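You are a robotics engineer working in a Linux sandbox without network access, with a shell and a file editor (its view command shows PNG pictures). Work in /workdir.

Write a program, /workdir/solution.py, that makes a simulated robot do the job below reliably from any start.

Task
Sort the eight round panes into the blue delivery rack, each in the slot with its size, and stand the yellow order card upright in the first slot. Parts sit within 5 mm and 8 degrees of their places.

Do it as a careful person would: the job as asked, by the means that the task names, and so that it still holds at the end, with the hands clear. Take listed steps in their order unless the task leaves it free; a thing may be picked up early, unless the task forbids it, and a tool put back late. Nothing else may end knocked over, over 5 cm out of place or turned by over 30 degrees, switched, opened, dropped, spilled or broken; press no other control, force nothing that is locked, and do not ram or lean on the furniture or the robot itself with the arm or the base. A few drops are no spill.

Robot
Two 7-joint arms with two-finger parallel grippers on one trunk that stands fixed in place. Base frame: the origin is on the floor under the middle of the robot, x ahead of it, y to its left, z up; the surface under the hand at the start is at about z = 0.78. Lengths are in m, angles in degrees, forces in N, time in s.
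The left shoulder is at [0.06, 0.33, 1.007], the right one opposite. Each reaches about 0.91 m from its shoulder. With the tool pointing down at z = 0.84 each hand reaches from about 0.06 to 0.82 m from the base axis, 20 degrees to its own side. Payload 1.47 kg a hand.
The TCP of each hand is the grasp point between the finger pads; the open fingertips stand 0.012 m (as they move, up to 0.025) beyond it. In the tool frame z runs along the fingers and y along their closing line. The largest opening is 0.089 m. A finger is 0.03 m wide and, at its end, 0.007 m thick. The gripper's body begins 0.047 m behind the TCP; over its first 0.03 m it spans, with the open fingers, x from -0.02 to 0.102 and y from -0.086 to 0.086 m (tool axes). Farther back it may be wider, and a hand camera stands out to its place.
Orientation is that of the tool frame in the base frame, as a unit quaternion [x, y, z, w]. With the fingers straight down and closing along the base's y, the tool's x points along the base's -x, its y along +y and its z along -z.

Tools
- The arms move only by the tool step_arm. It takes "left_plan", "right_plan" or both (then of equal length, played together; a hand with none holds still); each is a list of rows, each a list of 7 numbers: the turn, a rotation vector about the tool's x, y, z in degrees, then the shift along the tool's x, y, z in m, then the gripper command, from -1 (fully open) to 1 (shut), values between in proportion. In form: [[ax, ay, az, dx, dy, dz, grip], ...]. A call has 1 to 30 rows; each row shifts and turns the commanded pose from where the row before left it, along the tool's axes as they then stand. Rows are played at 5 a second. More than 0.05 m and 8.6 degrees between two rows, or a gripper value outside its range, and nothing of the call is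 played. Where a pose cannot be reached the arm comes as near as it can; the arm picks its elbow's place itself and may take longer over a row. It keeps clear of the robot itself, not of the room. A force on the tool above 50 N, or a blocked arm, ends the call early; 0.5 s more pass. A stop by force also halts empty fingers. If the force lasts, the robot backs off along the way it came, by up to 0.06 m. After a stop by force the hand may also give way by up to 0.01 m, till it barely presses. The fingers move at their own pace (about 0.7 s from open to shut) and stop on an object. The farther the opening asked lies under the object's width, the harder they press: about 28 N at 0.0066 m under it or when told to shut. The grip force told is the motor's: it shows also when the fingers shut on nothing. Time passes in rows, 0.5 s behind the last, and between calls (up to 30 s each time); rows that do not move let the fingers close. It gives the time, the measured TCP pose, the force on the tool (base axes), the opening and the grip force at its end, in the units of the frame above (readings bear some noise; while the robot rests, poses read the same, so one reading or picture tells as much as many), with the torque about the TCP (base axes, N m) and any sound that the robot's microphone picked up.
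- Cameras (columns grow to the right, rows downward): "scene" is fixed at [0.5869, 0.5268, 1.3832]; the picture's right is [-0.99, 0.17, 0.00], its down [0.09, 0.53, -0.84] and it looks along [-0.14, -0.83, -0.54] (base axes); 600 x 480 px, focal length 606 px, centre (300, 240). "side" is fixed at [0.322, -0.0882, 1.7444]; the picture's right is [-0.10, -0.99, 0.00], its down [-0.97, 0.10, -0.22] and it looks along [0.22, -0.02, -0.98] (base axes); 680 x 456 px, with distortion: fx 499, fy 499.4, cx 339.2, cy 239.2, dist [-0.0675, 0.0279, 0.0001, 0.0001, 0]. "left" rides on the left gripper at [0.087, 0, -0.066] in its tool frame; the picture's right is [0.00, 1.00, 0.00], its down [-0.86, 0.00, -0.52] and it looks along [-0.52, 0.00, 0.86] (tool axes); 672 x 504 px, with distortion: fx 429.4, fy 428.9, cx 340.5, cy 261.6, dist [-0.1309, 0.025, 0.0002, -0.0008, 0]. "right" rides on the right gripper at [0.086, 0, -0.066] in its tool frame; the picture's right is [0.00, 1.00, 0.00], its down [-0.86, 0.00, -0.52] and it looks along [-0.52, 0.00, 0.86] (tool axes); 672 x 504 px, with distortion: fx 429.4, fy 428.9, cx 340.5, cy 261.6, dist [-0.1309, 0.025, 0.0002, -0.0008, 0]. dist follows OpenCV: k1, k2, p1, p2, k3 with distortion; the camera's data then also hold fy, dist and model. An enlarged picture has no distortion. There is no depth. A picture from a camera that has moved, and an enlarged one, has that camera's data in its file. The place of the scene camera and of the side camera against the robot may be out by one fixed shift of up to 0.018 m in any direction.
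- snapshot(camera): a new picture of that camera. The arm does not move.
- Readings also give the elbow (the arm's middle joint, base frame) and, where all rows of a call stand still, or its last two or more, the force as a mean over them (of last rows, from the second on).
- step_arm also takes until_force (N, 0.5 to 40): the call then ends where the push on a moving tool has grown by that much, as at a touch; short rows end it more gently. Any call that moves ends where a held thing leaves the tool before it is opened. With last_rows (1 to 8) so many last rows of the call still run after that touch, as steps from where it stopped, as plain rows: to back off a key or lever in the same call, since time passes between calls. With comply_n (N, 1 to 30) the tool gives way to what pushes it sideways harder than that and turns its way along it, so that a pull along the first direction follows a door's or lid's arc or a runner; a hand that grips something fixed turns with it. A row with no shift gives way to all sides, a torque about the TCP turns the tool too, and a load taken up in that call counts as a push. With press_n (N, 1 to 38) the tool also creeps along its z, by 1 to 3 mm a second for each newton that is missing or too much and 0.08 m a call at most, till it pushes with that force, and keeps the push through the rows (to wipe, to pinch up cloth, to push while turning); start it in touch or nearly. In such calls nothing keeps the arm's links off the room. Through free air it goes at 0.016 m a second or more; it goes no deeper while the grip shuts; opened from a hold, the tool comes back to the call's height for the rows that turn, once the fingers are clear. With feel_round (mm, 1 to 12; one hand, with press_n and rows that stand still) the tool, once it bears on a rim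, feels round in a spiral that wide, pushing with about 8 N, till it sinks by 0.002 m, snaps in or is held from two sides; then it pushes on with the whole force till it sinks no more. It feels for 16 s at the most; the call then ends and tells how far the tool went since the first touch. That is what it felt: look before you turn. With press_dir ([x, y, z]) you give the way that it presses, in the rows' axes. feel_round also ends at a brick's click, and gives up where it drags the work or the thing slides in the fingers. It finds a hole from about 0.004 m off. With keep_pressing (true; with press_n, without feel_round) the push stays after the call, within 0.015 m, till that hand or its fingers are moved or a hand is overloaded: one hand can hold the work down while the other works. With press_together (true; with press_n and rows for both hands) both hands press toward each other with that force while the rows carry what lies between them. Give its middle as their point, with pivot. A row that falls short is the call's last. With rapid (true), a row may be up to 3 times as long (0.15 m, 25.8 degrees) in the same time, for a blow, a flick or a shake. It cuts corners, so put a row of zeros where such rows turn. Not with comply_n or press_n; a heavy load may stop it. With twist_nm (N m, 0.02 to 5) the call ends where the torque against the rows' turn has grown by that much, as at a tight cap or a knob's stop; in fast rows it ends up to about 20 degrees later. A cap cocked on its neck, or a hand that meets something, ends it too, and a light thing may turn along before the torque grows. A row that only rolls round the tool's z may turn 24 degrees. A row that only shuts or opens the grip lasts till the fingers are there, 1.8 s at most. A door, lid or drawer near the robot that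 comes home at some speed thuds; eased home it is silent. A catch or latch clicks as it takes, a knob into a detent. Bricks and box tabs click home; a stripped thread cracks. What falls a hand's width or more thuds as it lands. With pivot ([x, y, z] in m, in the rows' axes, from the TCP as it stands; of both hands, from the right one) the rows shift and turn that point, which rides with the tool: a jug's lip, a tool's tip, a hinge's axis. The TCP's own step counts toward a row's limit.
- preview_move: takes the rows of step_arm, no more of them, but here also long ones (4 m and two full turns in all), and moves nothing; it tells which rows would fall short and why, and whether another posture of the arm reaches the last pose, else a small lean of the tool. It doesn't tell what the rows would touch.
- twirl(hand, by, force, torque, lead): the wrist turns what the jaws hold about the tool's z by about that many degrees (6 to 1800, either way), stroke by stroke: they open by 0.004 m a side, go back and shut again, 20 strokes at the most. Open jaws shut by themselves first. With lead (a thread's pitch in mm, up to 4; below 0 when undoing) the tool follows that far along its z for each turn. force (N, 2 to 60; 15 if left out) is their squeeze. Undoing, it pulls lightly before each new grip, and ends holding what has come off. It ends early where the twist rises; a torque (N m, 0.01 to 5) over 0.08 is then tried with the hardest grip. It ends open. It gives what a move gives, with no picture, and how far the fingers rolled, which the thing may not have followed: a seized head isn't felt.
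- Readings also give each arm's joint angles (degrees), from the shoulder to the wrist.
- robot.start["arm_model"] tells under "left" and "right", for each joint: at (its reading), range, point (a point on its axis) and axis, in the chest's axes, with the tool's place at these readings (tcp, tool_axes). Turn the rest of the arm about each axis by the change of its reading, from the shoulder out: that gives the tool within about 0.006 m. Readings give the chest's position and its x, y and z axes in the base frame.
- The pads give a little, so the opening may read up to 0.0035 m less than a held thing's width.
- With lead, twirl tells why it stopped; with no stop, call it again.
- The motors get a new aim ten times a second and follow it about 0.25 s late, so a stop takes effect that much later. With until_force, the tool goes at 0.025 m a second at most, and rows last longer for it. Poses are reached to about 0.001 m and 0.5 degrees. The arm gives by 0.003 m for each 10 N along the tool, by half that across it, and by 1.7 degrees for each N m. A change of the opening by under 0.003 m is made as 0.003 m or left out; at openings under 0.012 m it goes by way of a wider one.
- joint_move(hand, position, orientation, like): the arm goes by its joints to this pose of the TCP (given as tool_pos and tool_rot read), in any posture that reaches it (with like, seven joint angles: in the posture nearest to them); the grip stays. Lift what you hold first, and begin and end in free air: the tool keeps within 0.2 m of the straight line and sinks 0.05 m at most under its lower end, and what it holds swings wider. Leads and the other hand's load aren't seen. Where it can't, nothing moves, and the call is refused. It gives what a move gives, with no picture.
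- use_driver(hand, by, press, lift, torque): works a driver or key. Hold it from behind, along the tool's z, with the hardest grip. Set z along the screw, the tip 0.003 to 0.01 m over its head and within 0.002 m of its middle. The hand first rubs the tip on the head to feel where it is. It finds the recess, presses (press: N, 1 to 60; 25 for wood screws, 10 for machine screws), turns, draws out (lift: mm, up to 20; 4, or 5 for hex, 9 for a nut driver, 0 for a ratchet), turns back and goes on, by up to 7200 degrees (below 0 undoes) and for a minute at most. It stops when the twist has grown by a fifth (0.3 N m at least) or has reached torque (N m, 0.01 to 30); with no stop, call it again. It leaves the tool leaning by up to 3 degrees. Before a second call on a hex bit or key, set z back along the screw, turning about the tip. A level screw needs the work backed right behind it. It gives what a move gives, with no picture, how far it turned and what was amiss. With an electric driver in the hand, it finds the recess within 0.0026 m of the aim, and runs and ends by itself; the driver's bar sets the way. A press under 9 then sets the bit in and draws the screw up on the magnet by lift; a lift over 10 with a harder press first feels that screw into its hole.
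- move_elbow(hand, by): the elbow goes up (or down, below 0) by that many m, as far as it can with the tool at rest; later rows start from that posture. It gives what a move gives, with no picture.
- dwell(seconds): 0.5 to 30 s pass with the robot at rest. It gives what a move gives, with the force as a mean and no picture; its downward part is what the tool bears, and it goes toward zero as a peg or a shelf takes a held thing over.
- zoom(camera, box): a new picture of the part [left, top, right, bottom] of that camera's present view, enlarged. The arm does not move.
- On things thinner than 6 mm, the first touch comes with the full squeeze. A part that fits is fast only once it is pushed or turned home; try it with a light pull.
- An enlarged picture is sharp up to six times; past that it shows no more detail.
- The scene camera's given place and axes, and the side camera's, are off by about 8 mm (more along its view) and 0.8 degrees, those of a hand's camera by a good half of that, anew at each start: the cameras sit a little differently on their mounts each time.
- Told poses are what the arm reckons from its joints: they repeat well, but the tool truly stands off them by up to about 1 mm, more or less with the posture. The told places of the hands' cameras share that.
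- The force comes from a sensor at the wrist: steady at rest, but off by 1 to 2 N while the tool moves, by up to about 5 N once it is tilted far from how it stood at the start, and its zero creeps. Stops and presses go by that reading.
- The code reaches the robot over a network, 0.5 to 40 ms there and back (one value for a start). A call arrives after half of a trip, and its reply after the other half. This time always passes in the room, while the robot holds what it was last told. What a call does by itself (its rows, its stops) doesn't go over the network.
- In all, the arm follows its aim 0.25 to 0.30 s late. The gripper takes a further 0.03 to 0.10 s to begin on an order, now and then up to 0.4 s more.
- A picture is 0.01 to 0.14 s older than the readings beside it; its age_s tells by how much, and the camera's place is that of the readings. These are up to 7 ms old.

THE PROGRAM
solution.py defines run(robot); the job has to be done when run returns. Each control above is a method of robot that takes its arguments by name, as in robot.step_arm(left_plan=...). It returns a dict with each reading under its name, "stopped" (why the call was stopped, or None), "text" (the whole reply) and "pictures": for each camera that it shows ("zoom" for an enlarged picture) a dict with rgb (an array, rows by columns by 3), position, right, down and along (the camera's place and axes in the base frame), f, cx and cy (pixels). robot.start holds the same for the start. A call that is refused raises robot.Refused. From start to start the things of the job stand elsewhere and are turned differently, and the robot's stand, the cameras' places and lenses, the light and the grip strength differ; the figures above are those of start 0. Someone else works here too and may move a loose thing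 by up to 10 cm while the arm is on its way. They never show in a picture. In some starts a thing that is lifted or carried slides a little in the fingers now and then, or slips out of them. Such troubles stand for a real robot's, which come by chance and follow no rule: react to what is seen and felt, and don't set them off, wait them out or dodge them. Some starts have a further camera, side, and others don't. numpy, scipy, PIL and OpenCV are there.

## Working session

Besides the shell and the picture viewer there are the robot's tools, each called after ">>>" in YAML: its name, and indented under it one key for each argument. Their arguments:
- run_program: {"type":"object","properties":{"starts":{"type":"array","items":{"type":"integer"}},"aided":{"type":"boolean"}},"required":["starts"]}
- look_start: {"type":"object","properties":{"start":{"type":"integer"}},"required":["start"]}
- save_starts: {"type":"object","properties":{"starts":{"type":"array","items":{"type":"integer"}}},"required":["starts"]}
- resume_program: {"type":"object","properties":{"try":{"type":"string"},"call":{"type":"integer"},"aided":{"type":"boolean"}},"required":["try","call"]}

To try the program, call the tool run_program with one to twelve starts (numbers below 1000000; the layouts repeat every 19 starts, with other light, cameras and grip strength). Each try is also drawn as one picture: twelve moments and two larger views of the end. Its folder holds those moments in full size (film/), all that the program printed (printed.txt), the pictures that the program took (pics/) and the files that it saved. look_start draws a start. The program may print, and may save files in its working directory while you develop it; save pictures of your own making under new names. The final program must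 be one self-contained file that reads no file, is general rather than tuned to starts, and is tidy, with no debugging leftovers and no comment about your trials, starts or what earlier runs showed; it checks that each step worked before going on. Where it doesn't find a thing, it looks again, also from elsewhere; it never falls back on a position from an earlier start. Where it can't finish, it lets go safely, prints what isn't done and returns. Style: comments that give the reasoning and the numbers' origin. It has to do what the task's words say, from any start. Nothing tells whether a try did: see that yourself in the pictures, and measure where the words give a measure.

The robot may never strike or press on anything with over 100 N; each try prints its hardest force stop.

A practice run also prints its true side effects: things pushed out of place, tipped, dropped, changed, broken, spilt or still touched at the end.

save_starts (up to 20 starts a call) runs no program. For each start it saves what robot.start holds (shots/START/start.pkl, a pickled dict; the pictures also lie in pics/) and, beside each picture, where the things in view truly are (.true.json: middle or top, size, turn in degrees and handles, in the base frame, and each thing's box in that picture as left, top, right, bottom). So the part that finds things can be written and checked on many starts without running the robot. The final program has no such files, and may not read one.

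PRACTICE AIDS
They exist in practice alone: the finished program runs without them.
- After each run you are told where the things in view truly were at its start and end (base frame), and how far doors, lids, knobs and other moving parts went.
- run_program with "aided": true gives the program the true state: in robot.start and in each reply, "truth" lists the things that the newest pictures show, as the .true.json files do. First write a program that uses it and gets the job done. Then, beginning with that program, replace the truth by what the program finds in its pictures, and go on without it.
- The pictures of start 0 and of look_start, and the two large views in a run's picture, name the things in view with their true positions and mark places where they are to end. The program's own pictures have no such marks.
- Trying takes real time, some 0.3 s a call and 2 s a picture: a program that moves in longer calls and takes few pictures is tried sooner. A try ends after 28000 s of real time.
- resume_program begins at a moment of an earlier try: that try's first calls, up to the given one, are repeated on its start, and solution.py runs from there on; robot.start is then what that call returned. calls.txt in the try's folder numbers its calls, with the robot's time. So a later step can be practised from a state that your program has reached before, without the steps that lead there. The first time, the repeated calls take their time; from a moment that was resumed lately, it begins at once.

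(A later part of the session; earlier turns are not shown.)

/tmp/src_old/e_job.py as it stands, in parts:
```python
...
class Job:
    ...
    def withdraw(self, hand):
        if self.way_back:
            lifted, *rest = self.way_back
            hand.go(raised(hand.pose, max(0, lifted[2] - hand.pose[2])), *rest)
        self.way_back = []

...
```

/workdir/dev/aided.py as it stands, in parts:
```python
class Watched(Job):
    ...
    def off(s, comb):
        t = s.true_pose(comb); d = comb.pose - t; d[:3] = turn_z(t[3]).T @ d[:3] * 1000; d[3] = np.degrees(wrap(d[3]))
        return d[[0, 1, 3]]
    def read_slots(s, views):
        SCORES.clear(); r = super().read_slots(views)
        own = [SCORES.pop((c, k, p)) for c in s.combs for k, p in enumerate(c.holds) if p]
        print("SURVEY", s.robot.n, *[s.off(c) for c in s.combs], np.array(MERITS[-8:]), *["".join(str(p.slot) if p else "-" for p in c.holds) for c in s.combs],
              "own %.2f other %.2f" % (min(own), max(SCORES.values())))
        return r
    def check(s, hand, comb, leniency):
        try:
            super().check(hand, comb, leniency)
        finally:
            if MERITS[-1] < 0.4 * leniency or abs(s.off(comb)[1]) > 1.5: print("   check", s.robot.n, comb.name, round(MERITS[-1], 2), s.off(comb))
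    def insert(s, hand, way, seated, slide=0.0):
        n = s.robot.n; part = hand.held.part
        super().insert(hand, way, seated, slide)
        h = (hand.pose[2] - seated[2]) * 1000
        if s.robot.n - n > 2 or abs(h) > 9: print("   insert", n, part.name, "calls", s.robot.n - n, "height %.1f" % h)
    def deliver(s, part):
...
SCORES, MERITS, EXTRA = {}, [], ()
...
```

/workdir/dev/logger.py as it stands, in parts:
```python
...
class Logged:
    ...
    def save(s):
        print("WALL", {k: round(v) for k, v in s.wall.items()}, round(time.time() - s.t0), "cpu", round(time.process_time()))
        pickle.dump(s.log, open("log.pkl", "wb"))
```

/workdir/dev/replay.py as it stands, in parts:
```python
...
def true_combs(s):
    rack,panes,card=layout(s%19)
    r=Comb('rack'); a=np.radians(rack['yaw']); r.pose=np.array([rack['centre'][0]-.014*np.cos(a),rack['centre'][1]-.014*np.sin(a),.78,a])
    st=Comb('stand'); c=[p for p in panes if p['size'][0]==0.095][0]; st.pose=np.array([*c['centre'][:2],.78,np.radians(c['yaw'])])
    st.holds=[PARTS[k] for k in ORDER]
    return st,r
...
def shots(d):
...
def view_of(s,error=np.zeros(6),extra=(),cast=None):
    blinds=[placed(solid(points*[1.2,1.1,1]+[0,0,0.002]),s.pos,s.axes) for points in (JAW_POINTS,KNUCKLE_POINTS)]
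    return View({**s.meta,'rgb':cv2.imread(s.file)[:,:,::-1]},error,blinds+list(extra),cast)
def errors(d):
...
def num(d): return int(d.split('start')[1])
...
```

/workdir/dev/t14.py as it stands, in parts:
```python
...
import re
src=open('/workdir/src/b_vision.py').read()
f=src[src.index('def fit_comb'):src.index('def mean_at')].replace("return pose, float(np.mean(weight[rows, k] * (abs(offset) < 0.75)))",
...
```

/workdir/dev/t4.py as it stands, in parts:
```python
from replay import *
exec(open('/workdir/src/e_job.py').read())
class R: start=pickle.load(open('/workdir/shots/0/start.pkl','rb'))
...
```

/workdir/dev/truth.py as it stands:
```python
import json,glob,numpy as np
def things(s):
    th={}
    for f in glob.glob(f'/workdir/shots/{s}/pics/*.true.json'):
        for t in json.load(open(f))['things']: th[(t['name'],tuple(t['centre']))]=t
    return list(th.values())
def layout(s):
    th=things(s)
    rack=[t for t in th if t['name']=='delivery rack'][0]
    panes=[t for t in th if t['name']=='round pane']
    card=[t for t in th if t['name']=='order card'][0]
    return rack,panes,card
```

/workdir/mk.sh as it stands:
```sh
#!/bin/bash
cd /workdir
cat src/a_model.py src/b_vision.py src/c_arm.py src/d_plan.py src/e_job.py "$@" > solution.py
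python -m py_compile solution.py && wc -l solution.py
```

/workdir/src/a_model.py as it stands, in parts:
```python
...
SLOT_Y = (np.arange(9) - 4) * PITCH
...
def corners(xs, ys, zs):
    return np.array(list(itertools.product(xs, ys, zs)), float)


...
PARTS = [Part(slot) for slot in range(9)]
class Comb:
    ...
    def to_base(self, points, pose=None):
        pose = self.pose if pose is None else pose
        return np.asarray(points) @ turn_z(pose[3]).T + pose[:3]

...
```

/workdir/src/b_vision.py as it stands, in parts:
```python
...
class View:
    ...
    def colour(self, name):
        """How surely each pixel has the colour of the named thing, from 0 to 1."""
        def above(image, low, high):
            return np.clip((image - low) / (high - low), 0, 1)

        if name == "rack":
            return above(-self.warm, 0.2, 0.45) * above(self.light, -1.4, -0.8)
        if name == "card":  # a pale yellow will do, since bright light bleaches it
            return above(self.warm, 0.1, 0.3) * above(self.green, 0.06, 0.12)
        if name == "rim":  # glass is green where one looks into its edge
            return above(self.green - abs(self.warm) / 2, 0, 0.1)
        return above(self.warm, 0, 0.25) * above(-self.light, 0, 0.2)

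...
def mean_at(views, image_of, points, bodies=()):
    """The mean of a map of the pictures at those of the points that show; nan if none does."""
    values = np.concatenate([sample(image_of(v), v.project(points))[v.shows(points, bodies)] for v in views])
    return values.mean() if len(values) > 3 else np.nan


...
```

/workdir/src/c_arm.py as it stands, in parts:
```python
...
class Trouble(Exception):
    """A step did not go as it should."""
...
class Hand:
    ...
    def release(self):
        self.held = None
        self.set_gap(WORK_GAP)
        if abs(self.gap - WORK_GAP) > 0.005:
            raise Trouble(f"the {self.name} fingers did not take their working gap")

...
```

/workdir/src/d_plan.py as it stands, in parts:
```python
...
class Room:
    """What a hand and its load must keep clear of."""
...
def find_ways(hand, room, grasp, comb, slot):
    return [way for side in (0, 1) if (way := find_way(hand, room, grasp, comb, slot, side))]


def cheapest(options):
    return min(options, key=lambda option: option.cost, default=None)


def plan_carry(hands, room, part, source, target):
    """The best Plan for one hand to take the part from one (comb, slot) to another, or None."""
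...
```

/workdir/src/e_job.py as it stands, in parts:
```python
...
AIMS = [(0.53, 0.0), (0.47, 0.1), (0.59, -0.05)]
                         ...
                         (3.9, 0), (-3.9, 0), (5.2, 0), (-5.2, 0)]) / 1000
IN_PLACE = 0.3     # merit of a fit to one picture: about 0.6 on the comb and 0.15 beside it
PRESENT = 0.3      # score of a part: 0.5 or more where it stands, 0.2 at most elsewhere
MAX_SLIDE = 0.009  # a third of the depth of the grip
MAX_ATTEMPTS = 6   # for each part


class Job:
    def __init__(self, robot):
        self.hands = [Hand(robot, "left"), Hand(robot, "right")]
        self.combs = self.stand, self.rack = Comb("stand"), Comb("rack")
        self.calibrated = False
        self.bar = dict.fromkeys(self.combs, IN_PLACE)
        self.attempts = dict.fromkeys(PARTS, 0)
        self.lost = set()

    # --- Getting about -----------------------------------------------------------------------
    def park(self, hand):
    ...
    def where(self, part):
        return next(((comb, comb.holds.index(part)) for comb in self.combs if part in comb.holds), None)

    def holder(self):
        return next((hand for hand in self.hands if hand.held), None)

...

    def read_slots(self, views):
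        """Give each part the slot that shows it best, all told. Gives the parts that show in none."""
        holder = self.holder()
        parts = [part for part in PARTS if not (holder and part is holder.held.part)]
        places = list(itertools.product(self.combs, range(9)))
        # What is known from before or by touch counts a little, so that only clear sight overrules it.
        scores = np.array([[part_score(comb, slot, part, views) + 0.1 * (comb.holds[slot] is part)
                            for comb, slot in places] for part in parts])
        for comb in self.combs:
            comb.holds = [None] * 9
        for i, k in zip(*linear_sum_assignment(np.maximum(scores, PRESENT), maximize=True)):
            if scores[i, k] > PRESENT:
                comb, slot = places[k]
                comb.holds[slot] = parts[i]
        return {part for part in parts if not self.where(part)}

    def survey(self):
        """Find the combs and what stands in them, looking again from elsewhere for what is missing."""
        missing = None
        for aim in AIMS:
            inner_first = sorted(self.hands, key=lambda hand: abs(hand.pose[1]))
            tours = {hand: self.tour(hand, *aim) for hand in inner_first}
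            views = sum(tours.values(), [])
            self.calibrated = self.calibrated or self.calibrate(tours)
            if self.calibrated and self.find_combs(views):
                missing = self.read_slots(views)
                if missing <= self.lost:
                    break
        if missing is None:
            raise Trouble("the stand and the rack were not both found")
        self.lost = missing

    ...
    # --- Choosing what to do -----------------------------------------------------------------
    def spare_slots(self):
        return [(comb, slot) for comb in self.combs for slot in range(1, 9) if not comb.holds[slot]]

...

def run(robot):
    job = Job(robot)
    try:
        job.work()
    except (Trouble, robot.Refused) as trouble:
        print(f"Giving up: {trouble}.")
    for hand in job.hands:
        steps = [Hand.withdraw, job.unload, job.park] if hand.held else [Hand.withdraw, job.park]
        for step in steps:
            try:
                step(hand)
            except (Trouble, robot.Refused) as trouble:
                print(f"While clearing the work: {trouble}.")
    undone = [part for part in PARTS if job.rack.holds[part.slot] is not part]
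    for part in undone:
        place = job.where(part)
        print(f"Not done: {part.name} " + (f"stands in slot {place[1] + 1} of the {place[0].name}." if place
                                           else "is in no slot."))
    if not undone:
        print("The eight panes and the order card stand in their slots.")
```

View /workdir/v/a.png

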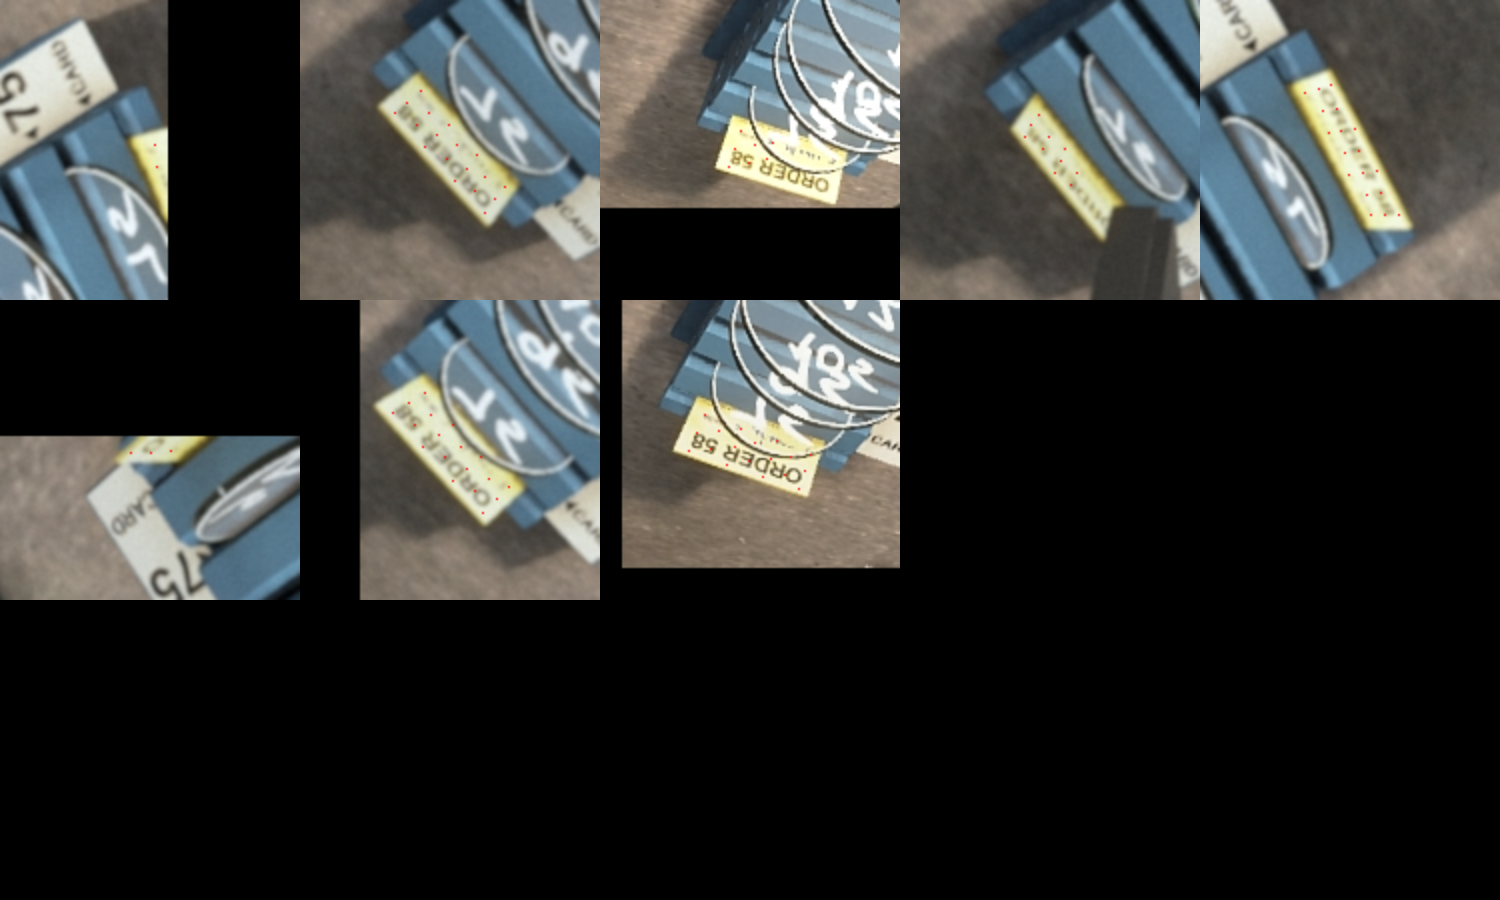

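```bash
cd /workdir/dev && cat > t26.py <<'E'
from replay import *
def above(image, low, high): return np.clip((image - low) / (high - low), 0, 1)
C={'now':lambda v:v.colour('card'),
   'b':lambda v:np.maximum(v.colour('card'),above(v.light,.2,.45)*above(v.green,-.02,.06)*above(v.warm,-.2,0)),
   'c':lambda v:np.maximum(v.colour('card'),above(v.light,.2,.45)*above(v.green,.01,.06)*above(v.warm,-.2,0)),
   }
D=sorted(glob.glob('/workdir/runs/0[01][09]_start*'))
for d in D[int(sys.argv[1])::2]:
    S=shots(d)
    e=errors(d); st,r=true_combs(num(d))
    for name,SS,comb in (('first',S[:12],st),('last',S[-12:],r)):
        V=[view_of(s,e[s.hand]) for s in SS]
        line=f'{d[-11:]} {name:5}'
        for key,f in C.items():
            M={id(v):f(v) for v in V}
            def sc(c,pose,k):
                face=corners(np.linspace(-0.03, 0.03, 7), [SLOT_Y[k]], np.linspace(0.065, 0.088, 5))
                return np.nan_to_num(mean_at(V,lambda v:M[id(v)],c.to_base(face,pose)))
            other=r if comb is st else st
            line+=f' | {key} {sc(comb,comb.pose,0):.2f} o {max([sc(comb,comb.pose,k) for k in range(1,9)]):.2f} {max([sc(other,other.pose,k) for k in range(9)]):.2f}'
        print(line)
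E
export OMP_NUM_THREADS=1; python t26.py 0 > /tmp/a0 & python t26.py 1 > /tmp/a1; wait; cat /tmp/a0 /tmp/a1
```

```text
009_start11 first | now 0.87 o 0.01 0.00 | b 0.90 o 0.05 0.00 | c 0.90 o 0.01 0.00
009_start11 last  | now 1.00 o 0.00 0.00 | b 1.00 o 0.03 0.01 | c 1.00 o 0.01 0.00
009_start14 first | now 1.00 o 0.04 0.00 | b 1.00 o 0.05 0.00 | c 1.00 o 0.04 0.00
009_start14 last  | now 0.99 o 0.01 0.00 | b 1.00 o 0.07 0.01 | c 1.00 o 0.02 0.00
009_start18 first | now 0.97 o 0.00 0.00 | b 0.98 o 0.03 0.00 | c 0.98 o 0.01 0.00
009_start18 last  | now 0.76 o 0.00 0.00 | b 0.84 o 0.02 0.01 | c 0.84 o 0.00 0.00
/009_start6 first | now 0.98 o 0.01 0.00 | b 0.99 o 0.07 0.00 | c 0.99 o 0.03 0.00
/009_start6 last  | now 0.98 o 0.00 0.00 | b 0.98 o 0.05 0.02 | c 0.98 o 0.02 0.01
/010_start0 first | now 0.99 o 0.00 0.00 | b 0.99 o 0.05 0.00 | c 0.99 o 0.01 0.00
/010_start0 last  | now 0.74 o 0.00 0.00 | b 0.96 o 0.06 0.00 | c 0.96 o 0.02 0.00
010_start16 first | now 0.98 o 0.02 0.00 | b 0.99 o 0.06 0.02 | c 0.99 o 0.03 0.01
010_start16 last  | now 0.00 o 0.00 0.00 | b 0.00 o 0.08 0.02 | c 0.00 o 0.03 0.00
/010_start5 first | now 0.88 o 0.00 0.00 | b 0.88 o 0.01 0.00 | c 0.88 o 0.00 0.00
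/010_start5 last  | now 0.03 o 0.02 0.00 | b 0.75 o 0.17 0.01 | c 0.73 o 0.14 0.01
009_start13 first | now 1.00 o 0.01 0.00 | b 1.00 o 0.03 0.00 | c 1.00 o 0.01 0.00
009_start13 last  | now 0.42 o 0.00 0.00 | b 0.80 o 0.03 0.01 | c 0.76 o 0.02 0.00
009_start15 first | now 0.84 o 0.01 0.00 | b 0.85 o 0.02 0.00 | c 0.85 o 0.01 0.00
009_start15 last  | now 0.96 o 0.00 0.00 | b 0.99 o 0.04 0.00 | c 0.99 o 0.00 0.00
/009_start3 first | now 0.99 o 0.00 0.00 | b 0.99 o 0.03 0.00 | c 0.99 o 0.01 0.00
/009_start3 last  | now 0.98 o 0.01 0.00 | b 0.98 o 0.05 0.00 | c 0.98 o 0.03 0.00
/009_start7 first | now 0.98 o 0.01 0.00 | b 0.98 o 0.03 0.00 | c 0.98 o 0.01 0.00
/009_start7 last  | now 0.97 o 0.03 0.00 | b 0.97 o 0.05 0.01 | c 0.97 o 0.04 0.00
010_start14 first | now 1.00 o 0.04 0.00 | b 1.00 o 0.05 0.00 | c 1.00 o 0.04 0.00
010_start14 last  | now 0.99 o 0.01 0.00 | b 1.00 o 0.07 0.01 | c 1.00 o 0.02 0.00
/010_start2 first | now 0.95 o 0.01 0.00 | b 0.96 o 0.04 0.00 | c 0.96 o 0.01 0.00
/010_start2 last  | now 0.80 o 0.00 0.00 | b 0.80 o 0.01 0.04 | c 0.80 o 0.00 0.00
/010_start9 first | now 0.99 o 0.01 0.00 | b 1.00 o 0.02 0.01 | c 1.00 o 0.01 0.00
/010_start9 last  | now 1.00 o 0.00 0.00 | b 1.00 o 0.02 0.02 | c 1.00 o 0.01 0.00
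```

```bash
cd /workdir && python - <<'E'
p='src/b_vision.py'; s=open(p).read()
old=s[s.index('        if name == "card":'):s.index('        if name == "rim":')]
new='''        if name == "card":  # yellow, or bleached to cream where it faces the light
            return np.maximum(above(self.warm, 0.1, 0.3) * above(self.green, 0.06, 0.12),
                              above(self.warm, -0.2, 0) * above(self.green, -0.02, 0.06) * above(self.light, 0.2, 0.45))
'''
s=s.replace(old,new); open(p,'w').write(s)

p='src/e_job.py'; s=open(p).read()
old=s[s.index("    def spare_slots(self):"):s.index("def run(robot):")]
new='''    def spare_slots(self, part):
        return [(comb, slot) for comb in self.combs for slot in range(not part.is_card, 9)
                if not comb.holds[slot] and (comb, slot) != (self.rack, part.slot)]

    def hinders(self, other, place, part):
        """Whether another part, standing at that place, is in this one's way: in its slot, or so
        near and so much taller that the hand has no room. The hand spans two slots to each side."""
        return any(comb is place[0] and abs(slot - place[1]) < np.clip(other.slot - part.slot, 1, 3)
                   for comb, slot in (self.where(part), (self.rack, part.slot)))

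    def plan(self, part):
        """Straight to the part's own slot; else to a spare one, from where the other hand or
        another grip gets it there; else a move that takes another part out of its way."""
        room, source, home = Room(self.combs, part), self.where(part), (self.rack, part.slot)
        plans = []
        if not self.rack.holds[part.slot]:
            if direct := plan_carry(self.hands, room, part, source, home):
                return direct
            for place in self.spare_slots(part):
                first = plan_carry(self.hands, room, part, source, place)
                if first and (second := plan_carry(self.hands, room, part, place, home)):
                    plans.append(first._replace(cost=first.cost + second.cost))
        for other in PARTS[::-1]:
            source = other is not part and self.where(other)
            if not plans and source and self.hinders(other, source, part):
                room = Room(self.combs, other)
                plans = [plan for place in self.spare_slots(other) if not self.hinders(other, place, part)
                         and (plan := plan_carry(self.hands, room, other, source, place))]
        return cheapest(plans)

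    def unload(self, hand):
        """Stand the held part in its own slot or, where that keeps failing, in any other."""
        part = hand.held.part
        room, ways = Room(self.combs, part), []
        if self.attempts[part] <= MAX_ATTEMPTS // 2 and not self.rack.holds[part.slot]:
            ways = find_ways(hand, room, hand.held, self.rack, part.slot)
        ways = ways or [way for place in self.spare_slots(part) for way in find_ways(hand, room, hand.held, *place)]
        if not ways:
            raise Trouble(f"no slot is within reach for {part.name}")
        self.put(hand, cheapest(ways))

    def next_part(self):
        """Largest first, as on the leaflet: then no taller pane stands by in the stand, and one
        side is always free in the rack. A part once begun is seen through."""
        if self.holder():
            return self.holder().held.part
        waiting = [part for part in PARTS[::-1] if self.where(part) not in (None, (self.rack, part.slot))
                   and self.attempts[part] < MAX_ATTEMPTS and part not in self.stuck]
        if self.begun not in waiting:
            self.begun = waiting[0] if waiting else None
        return self.begun

    def deliver(self, part):
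        hand = self.holder()
        plan = None if hand else self.plan(part)
        if not hand and not plan:
            self.stuck.add(part)
            return print(f"There is no safe way for {part.name} as things stand.")
        self.stuck.clear()
        self.attempts[part] += 1
        if hand:
            self.unload(hand)
        else:
            self.pick(plan.hand, plan.grasp, plan.way_out)
            self.put(plan.hand, plan.way_in)

    def work(self):
        for hand in self.hands:
            hand.release()
        self.survey()
        while part := self.next_part():
            if self.attempts[part] > MAX_ATTEMPTS + 1:  # only a part in the fingers is tried so often
                raise Trouble(f"no slot takes {part.name}")
            try:
                self.deliver(part)
                if self.next_part():
                    continue
            except Trouble as trouble:
                print(f"Looking again: {trouble}.")
                for hand in self.hands:
                    hand.withdraw()
            self.survey()  # after trouble, and as the last check


'''
s=s.replace(old,new)
s=s.replace('''        self.lost = set()
''','''        self.lost = set()   # parts that show in no slot
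        self.stuck = set()  # parts for which there is no plan until another one has been moved
        self.begun = None
''').replace("MAX_ATTEMPTS = 6 ","MAX_ATTEMPTS = 8 ")
open(p,'w').write(s)
E
cat > dev/t33.py <<'E'
# planner on scrambled arrangements, no robot
from replay import *
import replay
exec(open('/workdir/src/e_job.py').read(),replay.__dict__)
class R: pass
rng=np.random.default_rng(int(sys.argv[1]))
for lay in range(int(sys.argv[1]),19,2):
    r=R(); r.start=pickle.load(open(f'/workdir/shots/{lay}/start.pkl','rb'))
    for trial in range(3):
        j=replay.Job(r); st,rk=true_combs(lay); j.stand.pose,j.rack.pose=st.pose,rk.pose
        if trial==0: j.stand.holds=list(st.holds)
        elif trial==1: j.stand.holds=[PARTS[int(c)] if c!='-' else None for c in '04163-27-']; j.rack.holds[7:]=[PARTS[5],PARTS[8]]
        else:
            j.stand.holds[0]=PARTS[0]
            for p,k in zip(PARTS[1:],rng.permutation(16)): j.combs[k//8].holds[1+k%8]=p
        show=lambda:' '.join(''.join(str(p.slot) if p else '-' for p in c.holds) for c in j.combs)
        a=show(); n=[0]; t0=time.time()
        def pick(hand,grasp,way): way.comb.holds[way.slot]=None; j.p=grasp.part; n[0]+=1
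        def put(hand,way): assert not way.comb.holds[way.slot]; way.comb.holds[way.slot]=j.p
        j.pick,j.put=pick,put; replay.print=lambda *a:None
        while part:=j.next_part(): j.deliver(part)
        print(lay,a,'->',show(),n[0],'moves %.0fs'%(time.time()-t0),'' if show().endswith('012345678') else 'FAIL',flush=True)
E
cd dev; export OMP_NUM_THREADS=1; timeout 560 python t33.py 0 > /tmp/a0 2>&1 & timeout 560 python t33.py 1 > /tmp/a1 2>&1; wait; cat /tmp/a0 /tmp/a1
```

```text
0 041638275 --------- -> --------- 012345678 9 moves 1s 
0 04163-27- -------58 -> --------- 012345678 10 moves 2s 
0 05-1368-7 ---42---- -> --------- 012345678 14 moves 4s 
2 041638275 --------- -> --------- 012345678 9 moves 1s 
2 04163-27- -------58 -> --------- 012345678 10 moves 3s 
2 0871-64-- ----25-3- -> --------- 012345678 16 moves 7s 
4 041638275 --------- -> --------- 012345678 9 moves 2s 
4 04163-27- -------58 -> --------- 012345678 10 moves 3s 
4 0--2-6--7 -48--51-3 -> --------- 012345678 16 moves 8s 
6 041638275 --------- -> --------- 012345678 9 moves 2s 
6 04163-27- -------58 -> --------- 012345678 10 moves 2s 
6 04-671-32 -----85-- -> --------- 012345678 13 moves 3s 
8 041638275 --------- -> --------- 012345678 9 moves 1s 
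8 04163-27- -------58 -> --------- 012345678 10 moves 2s 
8 026--8735 -4-1----- -> --------- 012345678 10 moves 1s 
10 041638275 --------- -> --------- 012345678 9 moves 1s 
10 04163-27- -------58 -> --------- 012345678 10 moves 3s 
10 046---1-3 ---82--57 -> --------- 012345678 16 moves 7s 
12 041638275 --------- -> --------- 012345678 9 moves 1s 
12 04163-27- -------58 -> --------- 012345678 10 moves 2s 
12 0-1-2-478 -5----6-3 -> --------- 012345678 13 moves 3s 
14 041638275 --------- -> --------- 012345678 10 moves 2s 
14 04163-27- -------58 -> --------- 012345678 11 moves 3s 
14 0-41---6- --327-8-5 -> --------- 012345678 19 moves 6s 
16 041638275 --------- -> --------- 012345678 9 moves 1s 
16 04163-27- -------58 -> --------- 012345678 10 moves 2s 
16 05---3284 --6-7-1-- -> --------- 012345678 16 moves 8s 
18 041638275 --------- -> --------- 012345678 9 moves 1s 
18 04163-27- -------58 -> --------- 012345678 10 moves 2s 
18 0-3--5--- -6-1-7284 -> --------- 012345678 20 moves 7s 
1 041638275 --------- -> --------- 012345678 9 moves 2s 
1 04163-27- -------58 -> --------- 012345678 10 moves 3s 
1 0-1--67-3 -8-4-2-5- -> -----8-5- 01234-67- 33 moves 20s FAIL
3 041638275 --------- -> --------- 012345678 9 moves 1s 
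3 04163-27- -------58 -> --------- 012345678 10 moves 2s 
3 014-5--63 ----782-- -> --------- 012345678 16 moves 5s 
5 041638275 --------- -> --------- 012345678 9 moves 1s 
5 04163-27- -------58 -> --------- 012345678 10 moves 3s 
5 06------8 -3712-45- -> ---6----- 0123-5478 29 moves 19s FAIL
7 041638275 --------- -> --------- 012345678 9 moves 1s 
7 04163-27- -------58 -> --------- 012345678 10 moves 2s 
7 08---6127 -5-34---- -> --------- 012345678 7 moves 1s 
9 041638275 --------- -> --------- 012345678 9 moves 1s 
9 04163-27- -------58 -> --------- 012345678 10 moves 2s 
9 08---6-5- -43--127- -> --------- 012345678 16 moves 5s 
11 041638275 --------- -> --------- 012345678 9 moves 2s 
11 04163-27- -------58 -> --------- 012345678 10 moves 3s 
11 0---8-4-7 -32--1-65 -> --------- 012345678 15 moves 7s 
13 041638275 --------- -> --------- 012345678 9 moves 1s 
13 04163-27- -------58 -> --------- 012345678 10 moves 2s 
13 0-2--745- -816----3 -> --------- 012345678 11 moves 3s 
15 041638275 --------- -> --------- 012345678 9 moves 1s 
15 04163-27- -------58 -> --------- 012345678 10 moves 3s 
15 07---2-58 --34-6--1 -> --------- 012345678 10 moves 2s 
17 041638275 --------- -> --------- 012345678 9 moves 2s 
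17 04163-27- -------58 -> --------- 012345678 10 moves 3s 
17 05--63-84 -17----2- -> --------- 012345678 13 moves 7s 
```

```bash
cd /workdir && python - <<'E'
p='src/e_job.py'; s=open(p).read()
s=s.replace("def read_slots(self, views):","def read_slots(self, views, least):").replace("np.maximum(scores, PRESENT)","np.maximum(scores, least)").replace("if scores[i, k] > PRESENT:","if scores[i, k] > least:")
s=s.replace("        for aim in AIMS:\n","        for aim, least in zip(AIMS, PRESENT):\n").replace("missing = self.read_slots(views)","missing = self.read_slots(views, least)")
old=s[s.index("IN_PLACE = "):s.index("\n\nclass Job")]
new='''# A part scores 0.4 or more where it stands, and 0.2 at most in an empty slot. One that is still
# missing at a second and third look is let off with less.
PRESENT = (0.3, 0.26, 0.22)
IN_PLACE = 0.3     # merit of a fit to one picture: about 0.6 on the comb and 0.15 beside it
MAX_SLIDE = 0.009  # a third of the depth of the grip
MAX_ATTEMPTS = 8   # for each part
'''
s=s.replace(old,new); open(p,'w').write(s)
p='dev/aided.py'; s=open(p).read()
s=s.replace("def read_slots(s, views):","def read_slots(s, views, least):").replace("super().read_slots(views)","super().read_slots(views, least)")
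import re
s=re.sub(r"\nNUDGE = .*","\nNUDGE = {}",s)
s=s.replace('''print("SURVEY", s.robot.n, *[s.off(c) for c in s.combs], np.array(MERITS[-8:]), *["".join(str(p.slot) if p else "-" for p in c.holds) for c in s.combs],
              "own %.2f other %.2f" % (min(own), max(SCORES.values())))''','''print("S", s.robot.n, "%.1f" % max(abs(s.off(c)[:2]).max() for c in s.combs), *["".join(str(p.slot) if p else "-" for p in c.holds) for c in s.combs], "%.2f %.2f" % (min(own), max(SCORES.values())))''')
s=s.replace('''if MERITS[-1] < 0.4 * leniency or abs(s.off(comb)[1]) > 1.5: print''','''if MERITS[-1] < 0.35 * leniency or abs(s.off(comb)[1]) > 3: print''').replace("or abs(h) > 9","or abs(h) > 12")
open(p,'w').write(s)
p='dev/logger.py'; s=open(p).read()
s=s.replace('''        print("WALL"''','''        0 and print("WALL"''')
open(p,'w').write(s)
E
./mk.sh dev/logger.py dev/aided.py; du -sh runs; df -h /workdir | tail -1
```

```text
1167 solution.py
1.5G	runs
/dev/vda        252G  3.0G   79G   4% /
```

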